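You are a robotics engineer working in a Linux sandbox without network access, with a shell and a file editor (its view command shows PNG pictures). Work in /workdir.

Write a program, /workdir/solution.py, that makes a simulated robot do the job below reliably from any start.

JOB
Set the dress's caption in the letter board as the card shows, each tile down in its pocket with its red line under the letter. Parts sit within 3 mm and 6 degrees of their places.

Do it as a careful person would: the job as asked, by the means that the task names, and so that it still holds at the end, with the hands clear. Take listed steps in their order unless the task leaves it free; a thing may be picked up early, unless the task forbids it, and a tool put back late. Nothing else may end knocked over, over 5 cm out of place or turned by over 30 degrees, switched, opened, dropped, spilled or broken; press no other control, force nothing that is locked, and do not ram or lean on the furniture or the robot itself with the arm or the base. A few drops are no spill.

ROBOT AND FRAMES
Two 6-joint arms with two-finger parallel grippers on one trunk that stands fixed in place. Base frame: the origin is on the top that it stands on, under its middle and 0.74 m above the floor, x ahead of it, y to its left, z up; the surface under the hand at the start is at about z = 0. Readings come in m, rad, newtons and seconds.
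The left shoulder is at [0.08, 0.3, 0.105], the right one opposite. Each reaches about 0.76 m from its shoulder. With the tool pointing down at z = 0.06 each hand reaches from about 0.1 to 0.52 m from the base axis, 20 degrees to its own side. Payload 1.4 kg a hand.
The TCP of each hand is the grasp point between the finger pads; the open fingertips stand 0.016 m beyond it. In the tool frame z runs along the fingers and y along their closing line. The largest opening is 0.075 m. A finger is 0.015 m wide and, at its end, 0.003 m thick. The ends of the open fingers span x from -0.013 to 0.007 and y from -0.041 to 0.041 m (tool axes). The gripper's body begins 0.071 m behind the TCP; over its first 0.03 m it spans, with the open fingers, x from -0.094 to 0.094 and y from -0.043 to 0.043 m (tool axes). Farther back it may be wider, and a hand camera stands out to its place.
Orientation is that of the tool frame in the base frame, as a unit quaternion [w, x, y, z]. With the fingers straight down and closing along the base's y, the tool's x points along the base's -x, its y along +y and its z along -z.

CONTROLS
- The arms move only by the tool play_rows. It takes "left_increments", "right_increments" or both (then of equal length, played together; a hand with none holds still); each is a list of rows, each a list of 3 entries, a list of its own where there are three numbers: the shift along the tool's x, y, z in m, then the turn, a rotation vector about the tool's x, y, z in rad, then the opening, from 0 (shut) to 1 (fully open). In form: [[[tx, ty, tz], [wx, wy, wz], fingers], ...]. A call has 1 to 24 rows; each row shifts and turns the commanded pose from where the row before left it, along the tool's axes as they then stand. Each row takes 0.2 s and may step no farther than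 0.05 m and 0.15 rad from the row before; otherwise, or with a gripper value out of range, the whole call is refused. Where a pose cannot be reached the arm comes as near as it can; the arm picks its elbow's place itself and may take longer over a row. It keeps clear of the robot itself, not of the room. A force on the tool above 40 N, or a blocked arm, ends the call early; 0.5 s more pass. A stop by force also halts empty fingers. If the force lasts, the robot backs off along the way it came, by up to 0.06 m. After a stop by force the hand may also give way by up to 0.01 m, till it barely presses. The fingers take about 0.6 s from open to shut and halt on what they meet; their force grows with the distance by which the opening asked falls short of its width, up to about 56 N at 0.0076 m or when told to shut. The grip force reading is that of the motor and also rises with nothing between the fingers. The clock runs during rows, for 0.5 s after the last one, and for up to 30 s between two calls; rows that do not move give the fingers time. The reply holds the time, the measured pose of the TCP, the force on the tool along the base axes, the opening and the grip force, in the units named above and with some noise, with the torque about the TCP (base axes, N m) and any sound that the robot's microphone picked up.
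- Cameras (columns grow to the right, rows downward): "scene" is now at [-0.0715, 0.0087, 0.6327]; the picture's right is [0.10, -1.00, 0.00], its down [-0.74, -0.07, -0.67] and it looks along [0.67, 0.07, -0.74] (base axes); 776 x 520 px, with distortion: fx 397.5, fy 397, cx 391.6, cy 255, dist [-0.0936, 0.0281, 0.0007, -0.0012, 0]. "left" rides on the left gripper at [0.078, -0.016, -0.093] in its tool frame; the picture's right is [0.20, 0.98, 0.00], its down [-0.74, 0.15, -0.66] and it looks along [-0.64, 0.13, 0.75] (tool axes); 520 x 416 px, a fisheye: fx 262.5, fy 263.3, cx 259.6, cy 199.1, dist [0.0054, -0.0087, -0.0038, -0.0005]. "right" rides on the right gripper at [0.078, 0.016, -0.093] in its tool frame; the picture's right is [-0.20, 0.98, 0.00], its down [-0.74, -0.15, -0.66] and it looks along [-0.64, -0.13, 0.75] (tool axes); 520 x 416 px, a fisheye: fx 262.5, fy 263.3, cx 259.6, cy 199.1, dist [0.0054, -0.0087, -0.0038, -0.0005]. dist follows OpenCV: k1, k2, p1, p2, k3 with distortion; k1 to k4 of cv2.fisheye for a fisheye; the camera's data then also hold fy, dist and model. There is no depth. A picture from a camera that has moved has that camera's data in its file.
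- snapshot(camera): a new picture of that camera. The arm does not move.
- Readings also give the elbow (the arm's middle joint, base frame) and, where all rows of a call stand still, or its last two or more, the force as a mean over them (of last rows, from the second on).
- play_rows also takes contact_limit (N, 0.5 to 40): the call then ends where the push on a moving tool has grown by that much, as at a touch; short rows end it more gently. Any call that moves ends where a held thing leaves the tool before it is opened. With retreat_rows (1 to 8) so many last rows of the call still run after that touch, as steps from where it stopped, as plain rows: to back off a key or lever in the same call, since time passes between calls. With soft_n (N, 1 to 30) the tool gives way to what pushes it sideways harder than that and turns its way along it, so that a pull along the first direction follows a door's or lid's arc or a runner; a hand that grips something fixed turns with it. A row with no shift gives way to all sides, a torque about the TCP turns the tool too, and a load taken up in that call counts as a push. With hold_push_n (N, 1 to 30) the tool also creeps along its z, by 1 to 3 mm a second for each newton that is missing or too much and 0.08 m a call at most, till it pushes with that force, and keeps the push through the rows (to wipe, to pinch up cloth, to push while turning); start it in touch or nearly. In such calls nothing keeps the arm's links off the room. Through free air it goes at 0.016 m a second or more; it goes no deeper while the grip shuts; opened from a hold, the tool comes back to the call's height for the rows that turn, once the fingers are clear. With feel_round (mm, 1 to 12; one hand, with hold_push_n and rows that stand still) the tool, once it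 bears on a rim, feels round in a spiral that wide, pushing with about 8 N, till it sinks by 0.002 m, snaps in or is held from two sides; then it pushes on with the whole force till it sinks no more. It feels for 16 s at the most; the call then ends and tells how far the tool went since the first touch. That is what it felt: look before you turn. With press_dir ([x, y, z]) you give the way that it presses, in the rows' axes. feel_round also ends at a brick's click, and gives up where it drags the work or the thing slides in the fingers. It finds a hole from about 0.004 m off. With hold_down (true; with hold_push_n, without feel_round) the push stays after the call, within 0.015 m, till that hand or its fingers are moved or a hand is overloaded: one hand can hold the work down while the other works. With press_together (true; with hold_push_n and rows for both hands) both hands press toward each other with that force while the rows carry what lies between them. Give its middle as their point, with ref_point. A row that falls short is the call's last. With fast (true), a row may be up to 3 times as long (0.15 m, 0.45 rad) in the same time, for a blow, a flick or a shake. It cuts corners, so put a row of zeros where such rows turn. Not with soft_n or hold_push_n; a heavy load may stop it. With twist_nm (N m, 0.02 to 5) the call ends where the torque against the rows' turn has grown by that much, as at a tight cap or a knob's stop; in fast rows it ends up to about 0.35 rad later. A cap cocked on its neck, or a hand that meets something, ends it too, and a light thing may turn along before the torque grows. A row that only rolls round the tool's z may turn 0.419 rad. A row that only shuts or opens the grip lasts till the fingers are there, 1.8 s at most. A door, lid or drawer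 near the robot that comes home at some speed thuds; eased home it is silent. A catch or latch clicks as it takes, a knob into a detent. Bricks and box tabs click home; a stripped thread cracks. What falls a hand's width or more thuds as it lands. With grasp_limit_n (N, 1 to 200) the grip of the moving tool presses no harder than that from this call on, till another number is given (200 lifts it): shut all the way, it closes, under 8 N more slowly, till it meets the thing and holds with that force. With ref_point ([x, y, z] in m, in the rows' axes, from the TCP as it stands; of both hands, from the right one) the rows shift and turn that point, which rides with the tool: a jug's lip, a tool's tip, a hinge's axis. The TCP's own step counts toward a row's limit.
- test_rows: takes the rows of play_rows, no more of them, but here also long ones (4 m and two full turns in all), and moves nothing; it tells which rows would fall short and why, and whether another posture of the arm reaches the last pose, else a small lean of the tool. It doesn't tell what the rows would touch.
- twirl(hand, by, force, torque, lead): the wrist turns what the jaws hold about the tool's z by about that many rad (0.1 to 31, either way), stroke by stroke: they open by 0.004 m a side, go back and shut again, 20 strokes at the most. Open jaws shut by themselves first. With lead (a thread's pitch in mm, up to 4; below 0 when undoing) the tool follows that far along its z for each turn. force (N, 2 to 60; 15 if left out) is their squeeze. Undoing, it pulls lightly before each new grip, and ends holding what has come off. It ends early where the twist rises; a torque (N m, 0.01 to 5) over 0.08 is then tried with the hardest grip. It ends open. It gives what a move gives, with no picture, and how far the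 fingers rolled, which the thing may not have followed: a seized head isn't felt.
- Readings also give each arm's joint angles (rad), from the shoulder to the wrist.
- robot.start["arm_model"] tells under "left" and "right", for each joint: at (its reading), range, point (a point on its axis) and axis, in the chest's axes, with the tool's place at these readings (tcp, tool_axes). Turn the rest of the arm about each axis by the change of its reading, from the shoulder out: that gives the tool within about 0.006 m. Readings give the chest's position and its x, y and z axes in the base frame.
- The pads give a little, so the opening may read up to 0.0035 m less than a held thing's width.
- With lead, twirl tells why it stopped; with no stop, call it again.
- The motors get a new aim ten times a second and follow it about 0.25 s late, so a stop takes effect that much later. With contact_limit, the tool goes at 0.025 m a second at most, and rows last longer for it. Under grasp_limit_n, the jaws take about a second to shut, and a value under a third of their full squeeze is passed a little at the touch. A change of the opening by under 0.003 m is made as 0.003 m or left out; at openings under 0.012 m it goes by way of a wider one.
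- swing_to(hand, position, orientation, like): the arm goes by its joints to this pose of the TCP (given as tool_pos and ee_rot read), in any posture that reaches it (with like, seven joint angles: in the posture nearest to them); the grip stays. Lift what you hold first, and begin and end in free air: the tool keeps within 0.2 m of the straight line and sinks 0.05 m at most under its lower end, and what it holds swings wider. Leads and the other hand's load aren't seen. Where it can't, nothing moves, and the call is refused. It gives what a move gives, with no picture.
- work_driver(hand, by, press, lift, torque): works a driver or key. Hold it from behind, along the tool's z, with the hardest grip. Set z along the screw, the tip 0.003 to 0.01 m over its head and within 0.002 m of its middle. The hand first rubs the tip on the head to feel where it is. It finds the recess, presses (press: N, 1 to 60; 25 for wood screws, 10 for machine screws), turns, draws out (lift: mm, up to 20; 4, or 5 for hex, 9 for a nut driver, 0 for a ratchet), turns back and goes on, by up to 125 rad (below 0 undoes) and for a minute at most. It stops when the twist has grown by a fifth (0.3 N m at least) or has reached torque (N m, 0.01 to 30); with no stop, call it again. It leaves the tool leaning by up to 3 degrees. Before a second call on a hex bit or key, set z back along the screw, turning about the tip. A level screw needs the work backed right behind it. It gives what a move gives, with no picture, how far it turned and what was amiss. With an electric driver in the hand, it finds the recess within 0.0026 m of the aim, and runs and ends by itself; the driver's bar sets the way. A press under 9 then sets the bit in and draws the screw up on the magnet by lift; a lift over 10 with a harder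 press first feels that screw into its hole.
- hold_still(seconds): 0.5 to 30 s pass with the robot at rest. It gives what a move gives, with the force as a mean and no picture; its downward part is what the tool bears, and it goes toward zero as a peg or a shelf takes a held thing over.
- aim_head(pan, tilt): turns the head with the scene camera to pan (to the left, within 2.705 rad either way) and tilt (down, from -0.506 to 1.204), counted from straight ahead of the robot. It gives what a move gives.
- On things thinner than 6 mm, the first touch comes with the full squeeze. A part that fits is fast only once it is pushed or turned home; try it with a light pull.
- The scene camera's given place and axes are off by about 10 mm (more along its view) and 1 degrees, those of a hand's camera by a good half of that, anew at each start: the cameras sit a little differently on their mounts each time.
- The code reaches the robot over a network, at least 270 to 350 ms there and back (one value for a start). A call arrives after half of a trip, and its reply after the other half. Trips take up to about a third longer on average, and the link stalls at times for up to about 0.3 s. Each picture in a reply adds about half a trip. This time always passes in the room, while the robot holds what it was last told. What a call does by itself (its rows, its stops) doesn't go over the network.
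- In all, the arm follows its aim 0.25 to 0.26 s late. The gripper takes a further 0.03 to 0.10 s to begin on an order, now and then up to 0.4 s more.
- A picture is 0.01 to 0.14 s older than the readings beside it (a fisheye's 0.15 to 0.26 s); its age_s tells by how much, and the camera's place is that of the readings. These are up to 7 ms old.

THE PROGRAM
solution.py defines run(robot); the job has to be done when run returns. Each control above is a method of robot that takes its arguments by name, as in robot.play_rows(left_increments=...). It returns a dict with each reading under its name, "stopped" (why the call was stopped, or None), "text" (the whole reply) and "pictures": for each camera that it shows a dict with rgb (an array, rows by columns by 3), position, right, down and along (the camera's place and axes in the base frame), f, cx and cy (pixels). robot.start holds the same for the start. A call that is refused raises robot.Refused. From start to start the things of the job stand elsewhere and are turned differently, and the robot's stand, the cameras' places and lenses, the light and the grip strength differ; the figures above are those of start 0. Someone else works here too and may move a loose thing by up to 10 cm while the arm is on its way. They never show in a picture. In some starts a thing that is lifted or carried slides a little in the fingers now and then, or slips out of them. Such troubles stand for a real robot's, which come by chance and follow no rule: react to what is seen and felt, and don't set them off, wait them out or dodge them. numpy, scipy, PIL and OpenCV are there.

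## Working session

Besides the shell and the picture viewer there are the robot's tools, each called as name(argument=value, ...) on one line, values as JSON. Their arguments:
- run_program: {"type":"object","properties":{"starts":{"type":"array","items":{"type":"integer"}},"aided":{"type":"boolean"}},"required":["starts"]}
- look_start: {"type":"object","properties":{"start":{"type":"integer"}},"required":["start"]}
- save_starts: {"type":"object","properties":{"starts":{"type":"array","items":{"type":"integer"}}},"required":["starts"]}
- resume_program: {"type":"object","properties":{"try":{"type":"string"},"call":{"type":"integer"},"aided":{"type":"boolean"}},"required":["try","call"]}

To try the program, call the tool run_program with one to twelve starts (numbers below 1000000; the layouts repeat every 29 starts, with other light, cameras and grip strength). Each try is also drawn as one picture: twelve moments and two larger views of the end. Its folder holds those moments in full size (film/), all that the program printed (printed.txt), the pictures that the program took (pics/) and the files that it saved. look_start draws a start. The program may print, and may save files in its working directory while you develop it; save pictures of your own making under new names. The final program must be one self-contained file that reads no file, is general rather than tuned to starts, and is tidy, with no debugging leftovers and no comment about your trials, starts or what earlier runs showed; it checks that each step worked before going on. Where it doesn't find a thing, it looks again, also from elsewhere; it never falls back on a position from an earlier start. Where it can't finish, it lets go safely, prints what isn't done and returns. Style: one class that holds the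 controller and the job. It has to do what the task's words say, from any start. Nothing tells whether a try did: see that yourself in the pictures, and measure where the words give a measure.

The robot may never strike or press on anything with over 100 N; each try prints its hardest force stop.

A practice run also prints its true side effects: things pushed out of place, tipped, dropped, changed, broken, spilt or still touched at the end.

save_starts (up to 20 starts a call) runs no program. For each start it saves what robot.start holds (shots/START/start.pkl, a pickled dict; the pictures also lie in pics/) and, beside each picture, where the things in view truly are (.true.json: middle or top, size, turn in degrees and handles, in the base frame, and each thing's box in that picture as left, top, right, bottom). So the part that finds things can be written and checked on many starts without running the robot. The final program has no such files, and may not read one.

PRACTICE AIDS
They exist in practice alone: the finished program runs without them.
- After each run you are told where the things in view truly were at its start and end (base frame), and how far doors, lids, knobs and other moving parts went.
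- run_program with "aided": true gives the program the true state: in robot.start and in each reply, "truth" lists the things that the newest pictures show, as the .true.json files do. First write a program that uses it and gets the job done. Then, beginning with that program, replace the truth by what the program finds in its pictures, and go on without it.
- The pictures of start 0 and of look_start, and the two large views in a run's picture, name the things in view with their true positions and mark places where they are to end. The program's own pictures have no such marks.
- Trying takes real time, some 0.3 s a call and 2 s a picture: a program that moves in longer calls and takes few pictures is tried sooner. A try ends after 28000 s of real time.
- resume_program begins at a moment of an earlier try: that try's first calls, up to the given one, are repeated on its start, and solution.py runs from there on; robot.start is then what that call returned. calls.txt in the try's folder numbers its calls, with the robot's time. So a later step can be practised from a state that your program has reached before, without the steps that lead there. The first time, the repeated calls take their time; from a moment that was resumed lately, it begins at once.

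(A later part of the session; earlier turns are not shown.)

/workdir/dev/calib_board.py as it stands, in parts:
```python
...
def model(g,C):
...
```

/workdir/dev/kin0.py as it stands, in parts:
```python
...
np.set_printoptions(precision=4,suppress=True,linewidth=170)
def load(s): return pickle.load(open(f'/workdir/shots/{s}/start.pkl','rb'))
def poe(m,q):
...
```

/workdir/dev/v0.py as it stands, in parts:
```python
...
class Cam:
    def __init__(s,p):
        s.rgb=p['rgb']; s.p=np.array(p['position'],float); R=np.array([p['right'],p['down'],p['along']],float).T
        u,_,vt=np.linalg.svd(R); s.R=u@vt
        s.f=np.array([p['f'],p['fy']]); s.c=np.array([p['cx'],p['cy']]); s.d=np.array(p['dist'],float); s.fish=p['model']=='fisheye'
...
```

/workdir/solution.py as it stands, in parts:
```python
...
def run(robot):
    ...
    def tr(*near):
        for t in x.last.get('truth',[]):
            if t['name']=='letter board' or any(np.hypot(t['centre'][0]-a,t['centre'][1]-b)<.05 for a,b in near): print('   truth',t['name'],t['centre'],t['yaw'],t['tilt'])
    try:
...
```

View /workdir/dev/out/a.png

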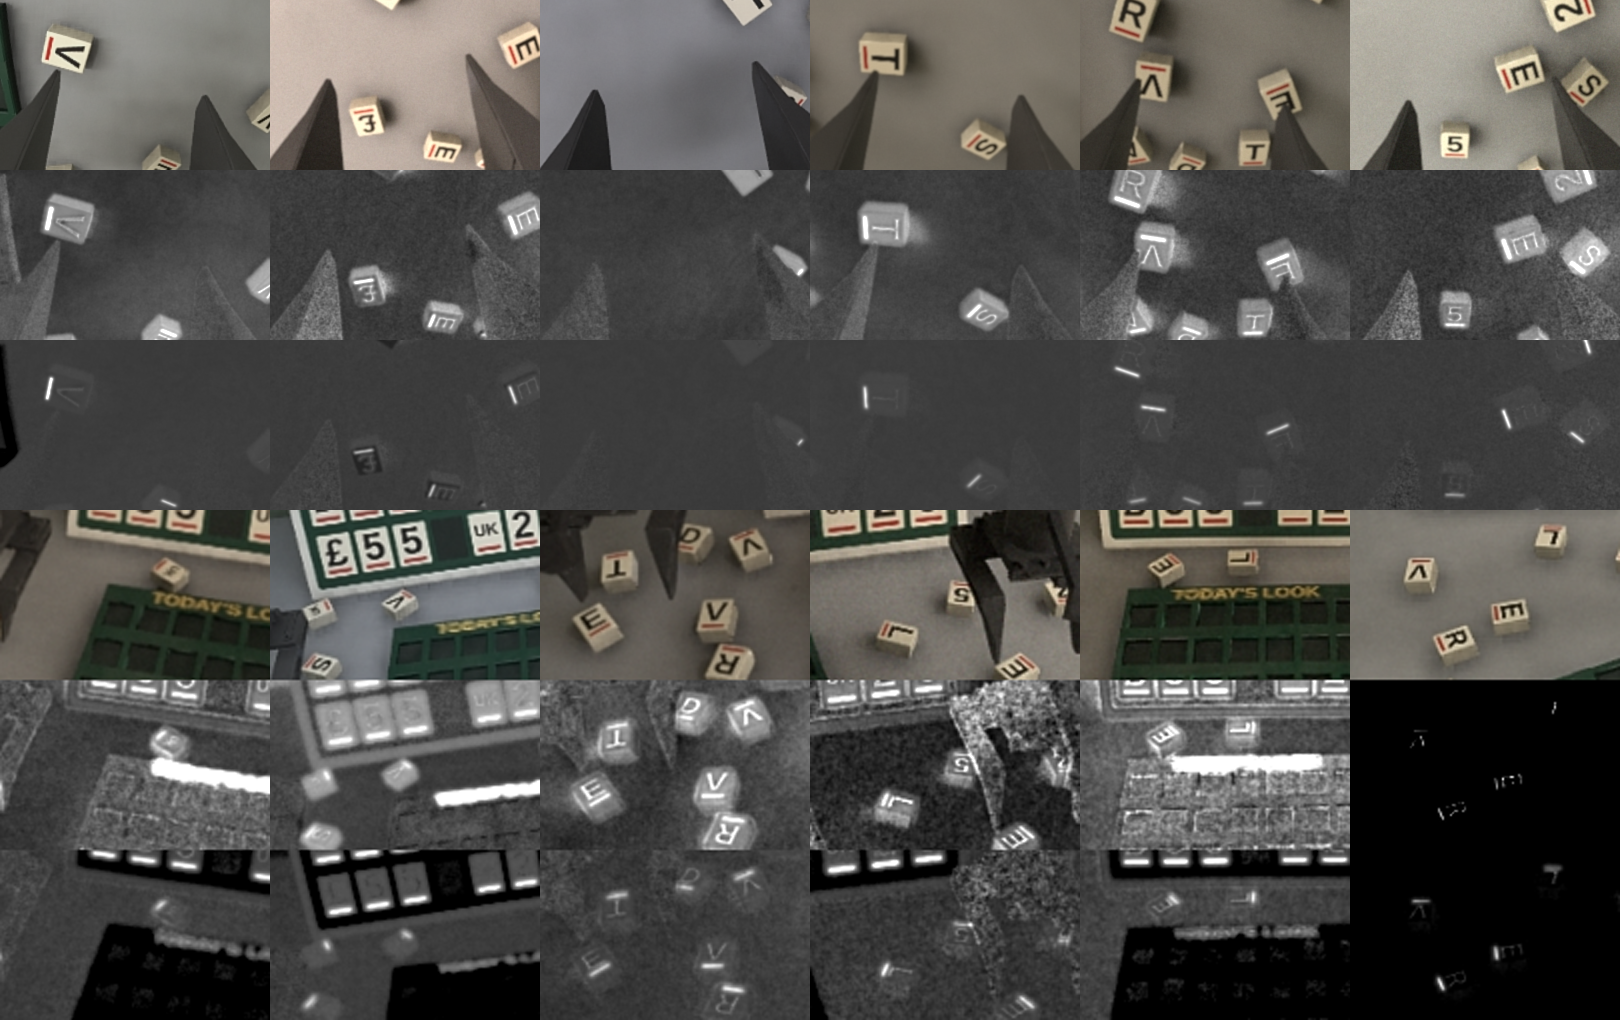

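```bash
mkdir -p /workdir/dev/src; cd /workdir/dev/src; cat > a_head.py <<'E'
"""Set the caption that the card shows in the letter board, tile by tile.

The head camera finds the board and reads the card.  The hand cameras find and read the tiles,
calibrate the arms against the board, and guide every grasp and every insertion.
"""
from types import SimpleNamespace as Record

import cv2
import numpy as np
from scipy import ndimage
from scipy.optimize import linear_sum_assignment
from scipy.spatial.transform import Rotation

# The things, in metres.  Their frames lie in the middle of the underside, with x along the
# writing and y toward its top.
TILE = np.array([0.030, 0.038, 0.020])
BAR_Y, BAR_HALF = -0.0134, np.array([0.0110, 0.0016])
BOARD_HALF, BOARD_TOP = np.array([0.151, 0.100]), 0.0185
POCKET_HALF, POCKET_FLOOR, CHAMFER = np.array([0.0157, 0.0196]), 0.012, 0.001
POCKETS = np.array([[0.042 * (column - 3), 0.0498 - 0.060 * row]
                    for row in range(3) for column in range(7)])
CARD_HALF, CARD_PANEL, CARD_LEAN = np.array([0.19, 0.14]), np.array([0.18, 0.13]), 0.3

# The arms.
SIDES = {"left": 1, "right": -1}
UPPER_ARM, FOREARM, WRIST, HAND = 0.264, (0.245, 0.060), 0.074, (0.1663, 0.0, -0.044)
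JOINT_RANGE = np.array([[-2.58, 2.58], [-1.536, 2.059], [0.24, 3.054],
                        [-1.536, 1.536], [-1.536, 1.536], [-2.059, 2.059]])
FULL_OPENING = 0.075

# What an edge of a model looks like, going inward.
GREENER, DARKER, BRIGHTER, CREAMIER = range(4)
E
cat > b_geom.py <<'E'


# ---------------------------------------------------------------- poses and kinematics

def shift(x, y, z):
    x, y, z = np.broadcast_arrays(x, y, z)
    pose = np.tile(np.eye(4), x.shape + (1, 1))
    pose[..., :3, 3] = np.stack([x, y, z], -1)
    return pose


def turn(axis, angle):
    angle = np.asarray(angle, float)
    i, j = {"x": (1, 2), "y": (2, 0), "z": (0, 1)}[axis]
    pose = np.tile(np.eye(4), angle.shape + (1, 1))
    pose[..., i, i] = pose[..., j, j] = np.cos(angle)
    pose[..., j, i] = np.sin(angle)
    pose[..., i, j] = -np.sin(angle)
    return pose


def flat(x, y, yaw, z=0.0):
    return shift(x, y, z) @ turn("z", yaw)


def twist(vector):
    """The pose for a shift and a rotation vector."""
    pose = shift(*vector[:3])
    pose[:3, :3] = Rotation.from_rotvec(vector[3:]).as_matrix()
    return pose


def untwist(pose):
    return np.concatenate([pose[:3, 3], Rotation.from_matrix(pose[:3, :3]).as_rotvec()])


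def inverse(pose):
    return np.linalg.inv(pose)


def apply(pose, points):
    return points @ np.swapaxes(pose[..., :3, :3], -1, -2) + pose[..., None, :3, 3]


def yaw_of(pose):
    return np.arctan2(pose[..., 1, 0], pose[..., 0, 0])


def lean_of(pose):
    return np.arccos(np.clip(pose[..., 2, 2], -1, 1))


def levelled(pose, z=0.0):
    return flat(pose[0, 3], pose[1, 3], yaw_of(pose), z)


def apart(a, b):
    """Distance between two poses as seen from above."""
    return np.linalg.norm(a[..., :2, 3] - b[..., :2, 3], axis=-1)


def forward(side, q):
    """Pose of the TCP at the joint angles q."""
    q = np.moveaxis(np.asarray(q, float), -1, 0)
    return (flat(0.06, 0.3 * side, q[0], 0.105) @ shift(0.02, 0, 0) @ turn("y", q[1])
            @ shift(0, 0, UPPER_ARM) @ turn("y", q[2] - np.pi / 2)
            @ shift(FOREARM[0], 0, FOREARM[1]) @ turn("y", q[3]) @ shift(WRIST, 0, 0)
            @ turn("z", q[4]) @ turn("x", q[5]) @ shift(*HAND) @ turn("y", np.pi / 2))


def backward(side, pose):
    """Joint angles for a pose of the TCP, and by how much the joints stay within their range."""
    wrist = pose @ turn("y", -np.pi / 2) @ shift(*-np.array(HAND))
    x, y, z = np.moveaxis(wrist[..., :3, 3] - [0.06, 0.3 * side, 0.105], -1, 0)
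    pan = np.arctan2(y, x)
    m = turn("z", -pan) @ wrist
    pitch = np.arctan2(-m[..., 2, 0], m[..., 0, 0])
    out, up = np.hypot(x, y) - 0.02 - WRIST * np.cos(pitch), z + WRIST * np.sin(pitch)
    span, fore = np.hypot(out, up), np.hypot(*FOREARM)
    bend = np.arccos(np.clip((span ** 2 - UPPER_ARM ** 2 - fore ** 2) / (2 * UPPER_ARM * fore), -1, 1))
    shoulder = np.arctan2(out, up) - np.arctan2(fore * np.sin(bend), UPPER_ARM + fore * np.cos(bend))
    elbow = bend + np.arctan2(FOREARM[1], FOREARM[0])
    q = np.stack([pan, shoulder, elbow, pitch - shoulder - elbow + np.pi / 2,
                  np.arcsin(np.clip(m[..., 1, 0], -1, 1)), np.arctan2(-m[..., 1, 2], m[..., 1, 1])], -1)
    room = np.minimum(q - JOINT_RANGE[:, 0], JOINT_RANGE[:, 1] - q)
    room[..., 2] = np.minimum(room[..., 2], (UPPER_ARM + fore - span) * 20)
    return q, room.min(-1)


def aimed(heading, tilt, roll=0.0):
    """Orientation of a hand whose fingers point down, tilted toward the heading, away from its camera."""
    return turn("z", heading) @ turn("x", roll) @ turn("y", np.pi - np.asarray(tilt))


def box_corners(size):
    return np.array([[x, y, z] for x in (-0.5, 0.5) for y in (-0.5, 0.5) for z in (0, 1)]) * size
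E
cat > c_cam.py <<'E'


# ---------------------------------------------------------------- cameras

def make_view(picture):
    axes = np.array([picture["right"], picture["down"], picture["along"]], float).T
    pose = shift(*picture["position"])
    pose[:3, :3] = Rotation.from_matrix(axes).as_matrix()
    return Record(image=picture["rgb"].astype(np.float32), told=pose, pose=pose,
                  focal=np.array([picture["f"], picture["fy"]]),
                  centre=np.array([picture["cx"], picture["cy"]]),
                  dist=np.array(picture["dist"], float), fisheye=picture["model"] == "fisheye")


def project(view, points):
    """Pixels of points given in the camera's frame."""
    x, y, z = np.moveaxis(points, -1, 0)
    if view.fisheye:
        r = np.hypot(x, y) + 1e-12
        angle = np.minimum(np.arctan2(r, z), 1.6)
        gain = angle * np.polyval(np.append(view.dist[::-1], 1), angle ** 2) / r
        return np.stack([x * gain, y * gain], -1) * view.focal + view.centre
    k1, k2, p1, p2, k3 = view.dist
    x, y = x / np.maximum(z, 1e-3), y / np.maximum(z, 1e-3)
    r2 = x * x + y * y
    gain = np.polyval([k3, k2, k1, 1], np.minimum(r2, 3))
    return np.stack([x * gain + 2 * p1 * x * y + p2 * (r2 + 2 * x * x),
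                     y * gain + 2 * p2 * x * y + p1 * (r2 + 2 * y * y)], -1) * view.focal + view.centre


def pixels_of(view, pose, points):
    """Pixels of points given in the frame of a thing that stands at pose."""
    return project(view, apply(inverse(view.pose) @ pose, points))


def rays(view, pixels):
    """Directions, in the camera's frame, in which pixels look."""
    pixels = np.asarray(pixels, float).reshape(-1, 2)
    if view.fisheye:
        m = (pixels - view.centre) / view.focal
        seen = angle = np.hypot(*m.T) + 1e-12
        for _ in range(6):
            angle = seen / np.polyval(np.append(view.dist[::-1], 1), angle ** 2)
        return np.column_stack([m * (np.sin(angle) / seen)[:, None], np.cos(angle)])
    m = cv2.undistortPoints(((pixels - view.centre) / view.focal)[:, None], np.eye(3), view.dist)
    return np.column_stack([m[:, 0], np.ones(len(m))])


def on_plane(view, pixels, height):
    """Where the rays of pixels meet a level plane."""
    way = rays(view, pixels) @ view.pose[:3, :3].T
    length = (height - view.pose[2, 3]) / np.minimum(way[:, 2], -1e-3)
    return view.pose[:2, 3] + way[:, :2] * length[:, None]


def in_picture(view, pixels, border=0):
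    size = np.array(view.image.shape[1::-1])
    inside = np.all((pixels >= border) & (pixels <= size - 1 - border), -1)
    if view.fisheye:
        inside &= np.linalg.norm(pixels - view.centre, axis=-1) < 1.04 * view.focal[0] - border
    return inside


def sample(image, pixels):
    grid = np.clip(pixels, -1e4, 1e4).astype(np.float32).reshape(len(pixels), -1, 2)
    values = cv2.remap(image, grid, None, cv2.INTER_LINEAR, borderMode=cv2.BORDER_REPLICATE)
    return values.reshape(pixels.shape[:-1] + image.shape[2:])


def face_grid(half, step, z=0.0):
    """Points on a rectangle, row by row from its top left."""
    x, y = np.meshgrid(np.arange(-half[0] + step / 2, half[0], step),
                       np.arange(half[1] - step / 2, -half[1], -step))
    return np.stack([x, y, np.full_like(x, z)], -1)


def greenness(colour):
    return (colour[..., 1] - colour[..., 0]) / (colour.mean(-1) + 8)


def redness(colour):
    return (colour[..., 0] - colour[..., 1]) / (colour.mean(-1) + 20)


def creaminess(colour):
    return ((colour[..., 0] + colour[..., 1]) / 2 - colour[..., 2]) / (colour.mean(-1) + 20)


def blurred(image, sigma):
    return cv2.GaussianBlur(image, (0, 0), sigma)


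def balance(view, hidden=None):
    """Scale the colours so that the table comes out a middle grey."""
    table = face_grid([0.3, 0.45], 0.01).reshape(-1, 3) + [0.42, 0, 0]
    pixels = pixels_of(view, np.eye(4), table)
    keep = in_picture(view, pixels, 4)
    if hidden is not None:
        keep &= sample(hidden, pixels) == 0
    colours = sample(view.image, pixels)[keep]
    if len(colours) > 50:
        colours = colours[colours.mean(-1) > 0.55 * np.percentile(colours.mean(-1), 85)]
        grey = np.median(colours, 0)
    else:
        grey = np.full(3, np.percentile(view.image, 70))
    view.image *= (140 / grey).astype(np.float32)


def shadow(view, shapes, grow=0):
    """Mask of what convex shapes, given as points in the camera's frame, cover in the picture."""
    mask = np.zeros(view.image.shape[:2], np.uint8)
    for points in shapes:
        points = np.concatenate([points, ((points[:, None] + points) / 2).reshape(-1, 3)])
        if points[:, 2].max() > 0.01:
            pixels = np.clip(project(view, points), -2000, 2000).round().astype(np.int32)
            cv2.fillConvexPoly(mask, cv2.convexHull(pixels), 255)
    if grow:
        mask = cv2.dilate(mask, cv2.getStructuringElement(cv2.MORPH_ELLIPSE, (2 * grow + 1,) * 2))
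    return mask


# ---------------------------------------------------------------- fitting models to edges
# A model is an array with a row for each point on an edge: place, direction along the edge,
# direction inward, and the look of the edge.

def rectangle(half, counts, reach=0.75):
    """Points on the sides of a rectangle, with the outward normal at each."""
    points, normals = [], []
    for normal in np.array([(1, 0), (-1, 0), (0, 1), (0, -1)]):
        for along in np.linspace(-reach, reach, counts[abs(normal[0])]):
            points.append((normal + along * normal[::-1]) * half)
            normals.append(normal)
    return np.array(points, float), np.array(normals, float)


def level_edges(points, z, inward, look):
    zero = np.zeros(len(points))
    return np.column_stack([points, zero + z, inward[:, ::-1], zero, inward, zero, zero + look])


def moved_edges(pose, edges):
    axes = pose[:3, :3].T
    return np.column_stack([apply(pose, edges[:, :3]), edges[:, 3:6] @ axes, edges[:, 6:9] @ axes,
                            edges[:, 9]])


def board_edges(eye, empty):
    """Outline of the board, and of the floors of its empty pockets, as seen from eye."""
    above = eye[2] - BOARD_TOP
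    points, normals = rectangle(BOARD_HALF, (48, 32), 0.96)
    outside = ((eye[:2] - points) * normals).sum(1) > 0
    outline = level_edges(points, np.where(outside, 0, BOARD_TOP - CHAMFER / 2), -normals, DARKER)
    points, normals = rectangle(POCKET_HALF, (5, 6))
    centres = np.repeat(POCKETS[empty], len(points), 0)
    points, normals = centres + np.tile(points, (len(empty), 1)), np.tile(normals, (len(empty), 1))
    beyond = ((eye[:2] - points) * normals).sum(1)
    z = np.where(beyond < 0, POCKET_FLOOR, np.where(beyond > above, BOARD_TOP, BOARD_TOP - CHAMFER))
    points = points + normals * CHAMFER * (beyond > above)[:, None]
    at_rim = points + (eye[:2] - points) * ((BOARD_TOP - z) / np.maximum(eye[2] - z, 1e-3))[:, None]
    seen = np.all(np.abs(at_rim - centres) < POCKET_HALF + 1.01 * CHAMFER, 1)
    return np.concatenate([outline, level_edges(points, z, normals, GREENER)[seen]])


def tile_edges(eye, sides=True, counts=(8, 10)):
    """Edges of a tile's face, of its red line and of its sides, as seen from eye."""
    points, normals = rectangle(TILE[:2] / 2, counts)
    facing = ((eye[:2] - points) * normals).sum(1) > 0
    edges = [level_edges(points, TILE[2], -normals, BRIGHTER)]
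    if eye[2] - TILE[2] > 0.15 * np.linalg.norm(eye):
        bar, out = rectangle(BAR_HALF, (counts[0] - 2, 3))
        edges.append(level_edges(bar + [0, BAR_Y], TILE[2], -out, DARKER))
    if sides:
        foot = level_edges(points, 0, -normals, CREAMIER)[facing]
        foot[:, 6:9] = 0, 0, 1
        edges.append(foot)
        for corner in box_corners(TILE)[::2, :2]:
            if np.count_nonzero((eye[:2] - corner) * corner > 0) == 1:
                edges.append([[*corner, z, 0, 0, 1, *-corner / np.linalg.norm(corner), 0, CREAMIER]
                              for z in np.linspace(0.004, 0.017, 5)])
    return np.concatenate(edges)


def find_edges(view, relative, edges, radius, hidden):
    """Search across each edge of a model: where it shows, the normal there, and what was in sight."""
    pixels = project(view, apply(relative, edges[:, :3]))
    along, inward = (project(view, apply(relative, edges[:, :3] + 1e-4 * edges[:, k:k + 3])) - pixels
                     for k in (3, 6))
    along /= np.linalg.norm(along, axis=1, keepdims=True) + 1e-12
    normal = along[:, ::-1] * [-1, 1]
    normal *= np.sign((normal * inward).sum(1))[:, None]
    steps = np.arange(-radius - 2, radius + 2.1, 0.5)
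    lines = pixels[:, None] + steps[:, None] * normal[:, None]
    colour = np.mean([sample(view.image, lines + k * along[:, None]) for k in (-1, 0, 1)], 0)
    level = colour[..., 1:].mean(-1)

    def slope(values, sigma):
        return 2 * ndimage.gaussian_filter1d(values, sigma, axis=1, order=1)

    light = slope(level, 1.5) / (ndimage.maximum_filter1d(level, 9, axis=1) + 20)
    cream = slope(creaminess(colour), 2)
    look = edges[:, 9:]
    response = np.select([look == GREENER, look == DARKER, look == BRIGHTER],
                         [0.7 * slope(greenness(colour), 2), -light, light],
                         np.abs(light) + 2 * cream)[:, 3:-3]
    steps = steps[3:-3]
    peak = (response[:, 1:-1] >= response[:, :-2]) & (response[:, 1:-1] >= response[:, 2:])
    best = 1 + np.argmax(peak * np.sqrt(np.maximum(response[:, 1:-1], 0))
                         / (1 + (steps[1:-1] / radius) ** 2), 1)
    before, top, after = (response[np.arange(len(best)), best + k] for k in (-1, 0, 1))
    offset = steps[best] + np.clip(0.25 * (before - after) / (before - 2 * top + after - 1e-9), -0.5, 0.5)
    visible = in_picture(view, pixels, 4)
    if hidden is not None:
        visible &= sample(hidden, pixels) == 0
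    found = visible & (top > 0.02) & (top >= before) & (top >= after)
    return pixels + offset[:, None] * normal, normal, found, visible


def fit_model(view, pose, model, sigma, radii, hidden=None, pivot=(0, 0, 0)):
    """Refine the pose of a thing by its edges; sigma tells how far it may move about the pivot."""
    guess = inverse(view.pose) @ pose @ shift(*pivot)
    weight = 1 / np.asarray(sigma, float) ** 2
    relative = inverse(view.pose) @ pose
    for radius in radii:
        edges = model(inverse(relative)[:3, 3])
        pixels, normal, found, visible = find_edges(view, relative, edges, radius, hidden)
        if found.sum() < 8:
            return Record(pose=pose, share=0.0, count=0, miss=np.zeros(0), edges=edges[:0])
        points, pixels, normal = edges[found, :3], pixels[found], normal[found]
        for _ in range(4):
            seen = project(view, apply(relative, points))
            miss = ((seen - pixels) * normal).sum(1)
            rate = np.stack([((project(view, apply(relative, points + step)) - seen) * normal).sum(1)
                             for step in 1e-5 * np.eye(3)], 1) / 1e-5
            rate = np.hstack([rate, np.cross(points - pivot, rate)])
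            trust = 1 / (1 + (miss / (0.3 * radius)) ** 2) ** 2
            strayed = untwist(inverse(guess) @ relative @ shift(*pivot))
            step = np.linalg.solve(rate.T @ (rate * trust[:, None]) + np.diag(weight),
                                   -rate.T @ (trust * miss) - weight * strayed)
            relative = relative @ shift(*pivot) @ twist(step) @ inverse(shift(*pivot))
    count = np.count_nonzero(np.abs(miss) < 1.0)
    return Record(pose=view.pose @ relative, share=count / visible.sum(), count=count, miss=miss, edges=edges[found])
E
cat > ../lib.py <<'E'
import glob,pickle,json,os,sys,time
for _f in sorted(glob.glob('/workdir/dev/src/[a-y]_*.py')): exec(compile(open(_f).read(),_f,'exec'))
np.set_printoptions(precision=4,suppress=True,linewidth=170)
def load(s): return pickle.load(open(f'/workdir/shots/{s}/start.pkl','rb'))
def truth(s):
    T={}
    for c in ['scene','left','right']:
        for t in json.load(open(f'/workdir/shots/{s}/pics/000_{c}.true.json'))['things']: T[(t['name'],tuple(t['centre']))]=t
    P=lambda t:flat(t['centre'][0],t['centre'][1],np.radians(t['yaw']))
    return [P(t) for t in T.values() if t['name']=='letter board'][0],[P(t) for t in T.values() if t['name']!='letter board']
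def bgr(im,k=1,g=1): return cv2.resize(np.clip(im*g,0,255).astype(np.uint8)[...,::-1],None,fx=k,fy=k,interpolation=cv2.INTER_CUBIC)
def dots(im,uv,k=1,c=(0,0,255),r=1):
    for u in uv.reshape(-1,2):
        if abs(u).max()<3000: cv2.circle(im,tuple(np.int32(np.round(((u+.5)*k-.5)*8))),r*8,c,-1,cv2.LINE_AA,3)
def grid(ims,n,name='a'):
    H=max(i.shape[0] for i in ims); W=max(i.shape[1] for i in ims); out=[]
    for i in ims:
        if i.ndim==2: i=np.repeat(i[...,None],3,2)
        c=np.zeros((H,W,3),np.uint8); c[:i.shape[0],:i.shape[1]]=i; out.append(c)
    while len(out)%n: out.append(np.zeros((H,W,3),np.uint8))
    cv2.imwrite(f'/workdir/dev/out/{name}.png',np.vstack([np.hstack(out[k:k+n]) for k in range(0,len(out),n)]))
def mm(T): 
    v=untwist(T); return np.round(np.r_[v[:3]*1e3,np.degrees(v[3:])],1)
E
cd ..; cat > t2.py <<'E'
from lib import *
from scipy.optimize import least_squares
Q=[]
for s in range(40):
    v=make_view(load(s)['pictures']['scene']); balance(v); B,_=truth(s)
    im=blurred(v.image,1); m=((greenness(im)>.3)&(im.mean(-1)<110)).astype(np.uint8)
    m=cv2.morphologyEx(m,cv2.MORPH_CLOSE,np.ones((5,5)))
    cs=sorted(cv2.findContours(m,cv2.RETR_EXTERNAL,cv2.CHAIN_APPROX_NONE)[0],key=cv2.contourArea)[::-1][:3]
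    info=[]
    for c in cs:
        (x,y),(a,b),ang=cv2.minAreaRect(on_plane(v,cv2.convexHull(c)[:,0],.018).astype(np.float32)); info.append((int(cv2.contourArea(c)),round(x,3),round(y,3),round(max(a,b),3),round(min(a,b),3)))
    f=fit_model(v,B,lambda e:board_edges(e,np.arange(21)),[.01]*3+[.02]*3,[12,12,8,5,3,2],pivot=(inverse(B)@v.pose)[:3,3])
    v.pose=B@inverse(f.pose)@v.pose
    print(s,info[:2],round(f.share,2),mm(inverse(v.told)@v.pose))
    Q.append((v,cs[0]))
pickle.dump(Q,open('out/q.pkl','wb'))
E
python3 t2.py | cut -c1-170 | awk 'NR%2==0'
```

```text
1 [(8674, 0.965, 0.146, 0.628, 0.605), (4671, 0.417, 0.045, 0.293, 0.193)] 0.97 [-8.   5.5 -2.2  0.7 -0.1 -0.5]
3 [(17127, 1.062, 0.01, 0.629, 0.59), (1117, 0.283, -0.058, 0.156, 0.11)] 0.92 [-0.3  4.8 -5.7 -0.  -0.2  0.5]
5 [(17342, 1.112, -0.141, 0.726, 0.615), (5502, 0.522, -0.054, 0.295, 0.197)] 0.82 [-0.6 10.   6.9  1.1 -0.1  0.1]
7 [(2907, 0.474, 0.001, 0.292, 0.194), (891, 1.271, -0.122, 0.609, 0.274)] 0.97 [ -2.4   8.  -12.2   0.   -0.4   0.3]
9 [(8685, 1.09, 0.022, 0.722, 0.63), (5300, 0.514, -0.027, 0.301, 0.203)] 0.94 [-0.1  9.2  6.3  0.4 -1.  -0.4]
11 [(23586, 1.017, 0.145, 0.674, 0.599), (11175, 0.455, 0.047, 0.291, 0.194)] 0.96 [-15.2  10.2 -15.5   1.    0.9  -0.4]
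13 [(15119, 1.02, -0.169, 0.667, 0.601), (6093, 0.408, -0.017, 0.296, 0.191)] 0.73 [ 1.8  7.8 -3.9  0.8  0.5  0.7]
15 [(15942, 0.977, 0.025, 0.64, 0.604), (6496, 0.425, 0.057, 0.292, 0.195)] 0.88 [ -0.5  10.4 -11.4   0.6   0.5   0.3]
17 [(14665, 1.001, -0.134, 0.672, 0.623), (4658, 0.425, -0.031, 0.294, 0.196)] 0.94 [-0.6  8.  -6.4  0.3 -0.3  0.5]
19 [(21114, 1.102, 0.139, 0.738, 0.629), (9207, 0.533, 0.041, 0.3, 0.203)] 0.94 [-0.9  7.5  1.5  0.2 -0.6  0.7]
21 [(25512, 0.983, 0.003, 0.687, 0.638), (9400, 0.433, -0.021, 0.301, 0.2)] 0.76 [ 1.3  9.4 12.1  0.9 -0.3  0.7]
23 [(2604, 0.46, -0.003, 0.194, 0.188), (1679, 1.081, 0.12, 0.598, 0.58)] 0.87 [ 6.   3.3  1.1  0.7 -0.8  0.5]
25 [(14827, 0.863, -0.07, 0.527, 0.453), (7886, 0.386, 0.009, 0.296, 0.191)] 0.92 [ -4.9   2.1 -17.1  -0.    0.1   1.4]
27 [(3972, 0.469, 0.063, 0.287, 0.19), (3283, 1.02, 0.088, 0.59, 0.585)] 0.84 [  9.7  10.4 -21.9   0.7   0.4   0.6]
29 [(19703, 1.058, 0.033, 0.692, 0.603), (4120, 0.475, -0.023, 0.22, 0.195)] 0.83 [  2.4  13.2 -13.6   0.7   0.6   0.2]
31 [(6063, 1.087, 0.088, 0.605, 0.57), (5469, 0.494, 0.053, 0.293, 0.195)] 0.79 [ 7.3 19.1 -7.8  0.8  0.4  0.6]
33 [(15046, 0.94, 0.221, 0.626, 0.601), (7010, 0.419, -0.013, 0.294, 0.19)] 0.94 [ 9.8  2.3 -6.2  0.7  0.5  0. ]
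35 [(4410, 0.493, 0.012, 0.287, 0.187), (660, 1.227, 0.226, 0.283, 0.181)] 0.93 [  2.   -0.  -13.3   1.1   0.7  -0.8]
37 [(13089, 1.071, 0.024, 0.704, 0.611), (3664, 0.548, 0.046, 0.294, 0.195)] 0.91 [-7.  17.  -8.2  0.8  0.3 -0.6]
39 [(15144, 1.05, -0.026, 0.62, 0.61), (6869, 0.424, -0.021, 0.296, 0.2)] 0.88 [-1.3 11.8 -5.1  0.5  0.8 -0. ]
```

```bash
cd /workdir/dev; cat > t3.py <<'E'
from lib import *
from scipy.optimize import least_squares
Q=pickle.load(open('out/q.pkl','rb'))
D=[]
for s in [0,1,4,5,7,9,11,12,14,16,17,18,19,20,22,27,29]:
    v=Q[s][0]; im=blurred(v.image,1); m=((greenness(im)>.15)&(im.mean(-1)<100)).astype(np.uint8)
    cs=sorted(cv2.findContours(m,cv2.RETR_EXTERNAL,cv2.CHAIN_APPROX_NONE)[0],key=cv2.contourArea)[::-1][:5]
    for c in cs:
        h=cv2.convexHull(c); red=np.zeros(m.shape,np.uint8); cv2.fillConvexPoly(red,h,1)
        if (redness(im)[red>0]>.2).sum()>100 and 8000<cv2.contourArea(h)<30000 and cv2.contourArea(c)>.9*cv2.contourArea(h):
            r=rays(v,h[:,0]); q=cv2.approxPolyN((r[:,:2]/r[:,2:]*400).astype(np.float32)[:,None],4).reshape(4,2)/400
            q=q[np.argsort(np.arctan2(*(q-q.mean(0)).T[::-1]))]
            D.append((s,v,q)); break
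print(len(D))
def CP(g,x): return flat(*x)@turn('x',np.pi/2-g[2])
def cor(g): W,H,lean,b=g; return np.array([[-W/2,b+H,0],[W/2,b+H,0],[W/2,b,0],[-W/2,b,0]])
def f(z):
    z[3]=.01
    r=[]
    for k,(s,v,q) in enumerate(D):
        X=apply(inverse(v.pose)@CP(z[:4],z[4+3*k:7+3*k]),cor(z[:4])); r.append((X[:,:2]/X[:,2:]-q).ravel()*400)
    return np.concatenate(r)
o=least_squares(f,np.r_[.35,.28,.3,.01,np.tile([.7,0,-np.pi/2],len(D))],loss='soft_l1'); z=o.x
print(z[:4],np.degrees(z[2]),np.std(o.fun)); print(np.c_[[d[0] for d in D],z[4:].reshape(-1,3)*[1,1,57.3]].round(3))
acc=[]
for k,(s,v,q) in enumerate(D):
    g=face_grid([.21,.18],.0005)+[0,.16,0]
    acc.append(sample(v.image,pixels_of(v,CP(z[:4],z[4+3*k:7+3*k]),g)))
im=bgr(np.median(acc,0))
for x in range(-200,201,20): cv2.line(im,(420+2*x,0),(420+2*x,8 if x%100 else 20),(0,0,255))
for y in range(0,321,20): cv2.line(im,(0,680-2*y),(8 if y%100 else 20,680-2*y),(0,0,255))
A=np.median(acc,0); lab,n=ndimage.label(ndimage.binary_fill_holes(A.mean(-1)>150)&False|(redness(A)>.25))
print([ (round((c[1]+.5-420)/2,1),round((680-c[0]-.5)/2,1)) for c in ndimage.center_of_mass(lab>0,lab,range(1,n+1))])
# tile faces
log=pickle.load(open('/workdir/runs/007_start0/log.pkl','rb'))
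views=[make_view(r['pictures']['left']) for t,c,r in log if 'left' in r.get('pictures',{})]
B,tl=truth(0); P=[]
for v in views[1:3]+views[9:10]:
    balance(v)
    for T in (tl[0],tl[6],tl[7]):
        T=flat(T[0,3],T[1,3]-.004,yaw_of(T))
        if not in_picture(v,pixels_of(v,T,np.zeros((1,3))),30)[0]: continue
        r=fit_model(v,T,lambda e:tile_edges(e)[np.abs(tile_edges(e)[:,9]-DARKER)>.1],[.01,.01,.005,.02,.02,.1],[12,8,5,3,2,2])
        p=bgr(sample(v.image,pixels_of(v,r.pose,face_grid([.018,.022],.0002,.02))),g=.9); cv2.rectangle(p,(15,15),(165,205),(255,0,0)); 
        cv2.rectangle(p,(int(90-BAR_HALF[0]*5000),int(110-(BAR_Y+BAR_HALF[1])*5000)),(int(90+BAR_HALF[0]*5000),int(110-(BAR_Y-BAR_HALF[1])*5000)),(0,255,0)); P.append(p); print(mm(inverse(T)@r.pose),r.share)
while len(P)<9: P.append(P[0]*0)
P=np.vstack([np.hstack(P[k:k+3]) for k in (0,3,6)])
grid([im,P],2)
E
python3 t3.py | sed 's/np.float64//g'
```

```text
16
[0.3982 0.2773 0.513  0.0515] 29.39244762500758 0.29387998756766875
[[  0.      0.722  -0.037 -88.755]
 [  1.      0.63    0.09  -90.931]
 [  5.      0.767  -0.087 -93.02 ]
 [  7.      0.715  -0.076 -86.525]
 [  9.      0.724   0.033 -94.999]
 [ 11.      0.705   0.095 -85.881]
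 [ 12.      0.75    0.116 -89.039]
 [ 14.      0.726  -0.079 -89.828]
 [ 16.      0.755  -0.04  -95.374]
 [ 17.      0.646  -0.067 -87.914]
 [ 18.      0.725  -0.083 -89.104]
 [ 19.      0.732   0.104 -89.085]
 [ 20.      0.7     0.04  -83.729]
 [ 22.      0.709  -0.033 -86.901]
 [ 27.      0.686   0.042 -90.843]
 [ 29.      0.723   0.01  -89.674]]
[((-164.3), (183.4)), ((-109.5), (183.4)), ((-54.8), (183.4)), ((0.1), (183.5)), ((54.6), (183.5)), ((109.1), (183.4)), ((-164.2), (107.1)), ((-55.2), (107.2)), ((-0.4), (107.3)), ((-109.6), (107.0)), ((54.5), (107.2)), ((-164.4), (30.9)), ((-109.7), (30.8)), ((-54.9), (30.9)), ((54.3), (31.0)), ((109.2), (30.9)), ((164.1), (30.9))]
[ 1.9 -0.3  1.3  1.  -0.4  0.7] 1.0
[-1.1  0.6 -2.9 -0.5 -0.8  0.3] 1.0
[-2.1  2.7  3.1  0.1  0.8  0. ] 1.0
[ 0.4 -0.2  0.8  1.3 -0.3  0.8] 0.8888888888888888
[-0.4  2.1 -2.7 -0.6 -0.7  0.3] 1.0
[-1.9  1.8  2.9 -0.   0.9 -0.4] 0.9107142857142857
```

View /workdir/dev/out/a.png

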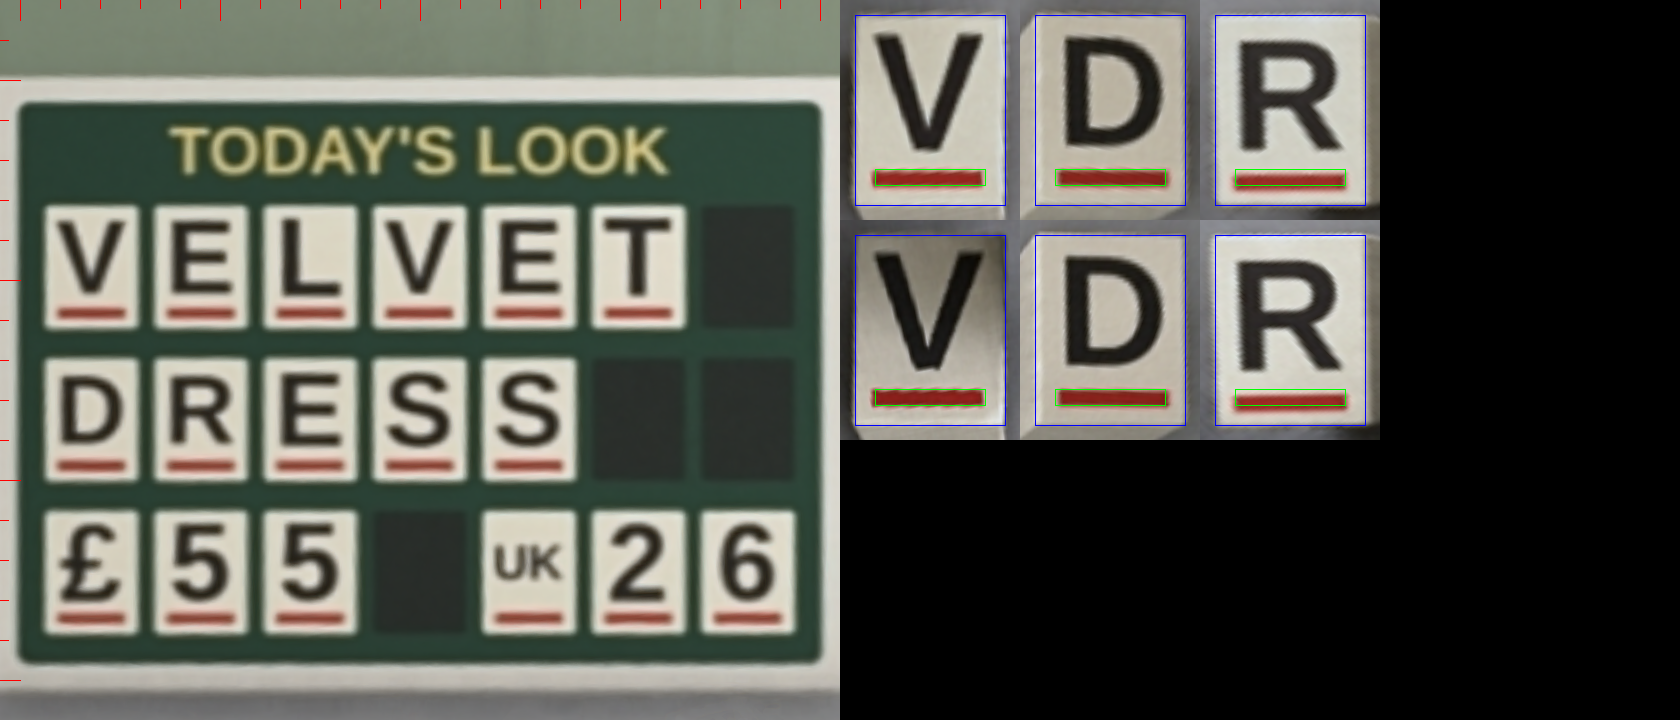

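```bash
cd /workdir; ls . dev dev/src runs; cat dev/src/a_head.py dev/src/b_geom.py
```

```text
.:
dev
pics
runs
shots
solution.py
start0

dev:
base_exp.py
calib_board.py
cb3.py
hv.py
kin0.py
lib.py
mont.py
out
reach.py
show.py
src
t1.py
t2.py
t3.py
v0.py

dev/src:
a_head.py
b_geom.py
c_cam.py

runs:
002_start1
004_start0
005_start0
006_start0
007_start0
008_start0
009_start0
"""Set the caption that the card shows in the letter board, tile by tile.

The head camera finds the board and reads the card.  The hand cameras find and read the tiles,
calibrate the arms against the board, and guide every grasp and every insertion.
"""
from types import SimpleNamespace as Record

import cv2
import numpy as np
from scipy import ndimage
from scipy.optimize import linear_sum_assignment
from scipy.spatial.transform import Rotation

# The things, in metres.  Their frames lie in the middle of the underside, with x along the
# writing and y toward its top.
TILE = np.array([0.030, 0.038, 0.020])
BAR_Y, BAR_HALF = -0.0134, np.array([0.0110, 0.0016])
BOARD_HALF, BOARD_TOP = np.array([0.151, 0.100]), 0.0185
POCKET_HALF, POCKET_FLOOR, CHAMFER = np.array([0.0157, 0.0196]), 0.012, 0.001
POCKETS = np.array([[0.042 * (column - 3), 0.0498 - 0.060 * row]
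                    for row in range(3) for column in range(7)])
CARD_HALF, CARD_PANEL, CARD_LEAN = np.array([0.19, 0.14]), np.array([0.18, 0.13]), 0.3

# The arms.
SIDES = {"left": 1, "right": -1}
UPPER_ARM, FOREARM, WRIST, HAND = 0.264, (0.245, 0.060), 0.074, (0.1663, 0.0, -0.044)
JOINT_RANGE = np.array([[-2.58, 2.58], [-1.536, 2.059], [0.24, 3.054],
                        [-1.536, 1.536], [-1.536, 1.536], [-2.059, 2.059]])
FULL_OPENING = 0.075

# What an edge of a model looks like, going inward.
GREENER, DARKER, BRIGHTER, CREAMIER = range(4)


# ---------------------------------------------------------------- poses and kinematics

def shift(x, y, z):
    x, y, z = np.broadcast_arrays(x, y, z)
    pose = np.tile(np.eye(4), x.shape + (1, 1))
    pose[..., :3, 3] = np.stack([x, y, z], -1)
    return pose


def turn(axis, angle):
    angle = np.asarray(angle, float)
    i, j = {"x": (1, 2), "y": (2, 0), "z": (0, 1)}[axis]
    pose = np.tile(np.eye(4), angle.shape + (1, 1))
    pose[..., i, i] = pose[..., j, j] = np.cos(angle)
    pose[..., j, i] = np.sin(angle)
    pose[..., i, j] = -np.sin(angle)
    return pose


def flat(x, y, yaw, z=0.0):
    return shift(x, y, z) @ turn("z", yaw)


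def twist(vector):
    """The pose for a shift and a rotation vector."""
    pose = shift(*vector[:3])
    pose[:3, :3] = Rotation.from_rotvec(vector[3:]).as_matrix()
    return pose


def untwist(pose):
    return np.concatenate([pose[:3, 3], Rotation.from_matrix(pose[:3, :3]).as_rotvec()])


def inverse(pose):
    return np.linalg.inv(pose)


def apply(pose, points):
    return points @ np.swapaxes(pose[..., :3, :3], -1, -2) + pose[..., None, :3, 3]


def yaw_of(pose):
    return np.arctan2(pose[..., 1, 0], pose[..., 0, 0])


def lean_of(pose):
    return np.arccos(np.clip(pose[..., 2, 2], -1, 1))


def levelled(pose, z=0.0):
    return flat(pose[0, 3], pose[1, 3], yaw_of(pose), z)


def apart(a, b):
    """Distance between two poses as seen from above."""
    return np.linalg.norm(a[..., :2, 3] - b[..., :2, 3], axis=-1)


def forward(side, q):
    """Pose of the TCP at the joint angles q."""
    q = np.moveaxis(np.asarray(q, float), -1, 0)
    return (flat(0.06, 0.3 * side, q[0], 0.105) @ shift(0.02, 0, 0) @ turn("y", q[1])
            @ shift(0, 0, UPPER_ARM) @ turn("y", q[2] - np.pi / 2)
            @ shift(FOREARM[0], 0, FOREARM[1]) @ turn("y", q[3]) @ shift(WRIST, 0, 0)
            @ turn("z", q[4]) @ turn("x", q[5]) @ shift(*HAND) @ turn("y", np.pi / 2))


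def backward(side, pose):
    """Joint angles for a pose of the TCP, and by how much the joints stay within their range."""
    wrist = pose @ turn("y", -np.pi / 2) @ shift(*-np.array(HAND))
    x, y, z = np.moveaxis(wrist[..., :3, 3] - [0.06, 0.3 * side, 0.105], -1, 0)
    pan = np.arctan2(y, x)
    m = turn("z", -pan) @ wrist
    pitch = np.arctan2(-m[..., 2, 0], m[..., 0, 0])
    out, up = np.hypot(x, y) - 0.02 - WRIST * np.cos(pitch), z + WRIST * np.sin(pitch)
    span, fore = np.hypot(out, up), np.hypot(*FOREARM)
    bend = np.arccos(np.clip((span ** 2 - UPPER_ARM ** 2 - fore ** 2) / (2 * UPPER_ARM * fore), -1, 1))
    shoulder = np.arctan2(out, up) - np.arctan2(fore * np.sin(bend), UPPER_ARM + fore * np.cos(bend))
    elbow = bend + np.arctan2(FOREARM[1], FOREARM[0])
    q = np.stack([pan, shoulder, elbow, pitch - shoulder - elbow + np.pi / 2,
                  np.arcsin(np.clip(m[..., 1, 0], -1, 1)), np.arctan2(-m[..., 1, 2], m[..., 1, 1])], -1)
    room = np.minimum(q - JOINT_RANGE[:, 0], JOINT_RANGE[:, 1] - q)
    room[..., 2] = np.minimum(room[..., 2], (UPPER_ARM + fore - span) * 20)
    return q, room.min(-1)


def aimed(heading, tilt, roll=0.0):
    """Orientation of a hand whose fingers point down, tilted toward the heading, away from its camera."""
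    return turn("z", heading) @ turn("x", roll) @ turn("y", np.pi - np.asarray(tilt))


def box_corners(size):
    return np.array([[x, y, z] for x in (-0.5, 0.5) for y in (-0.5, 0.5) for z in (0, 1)]) * size
```

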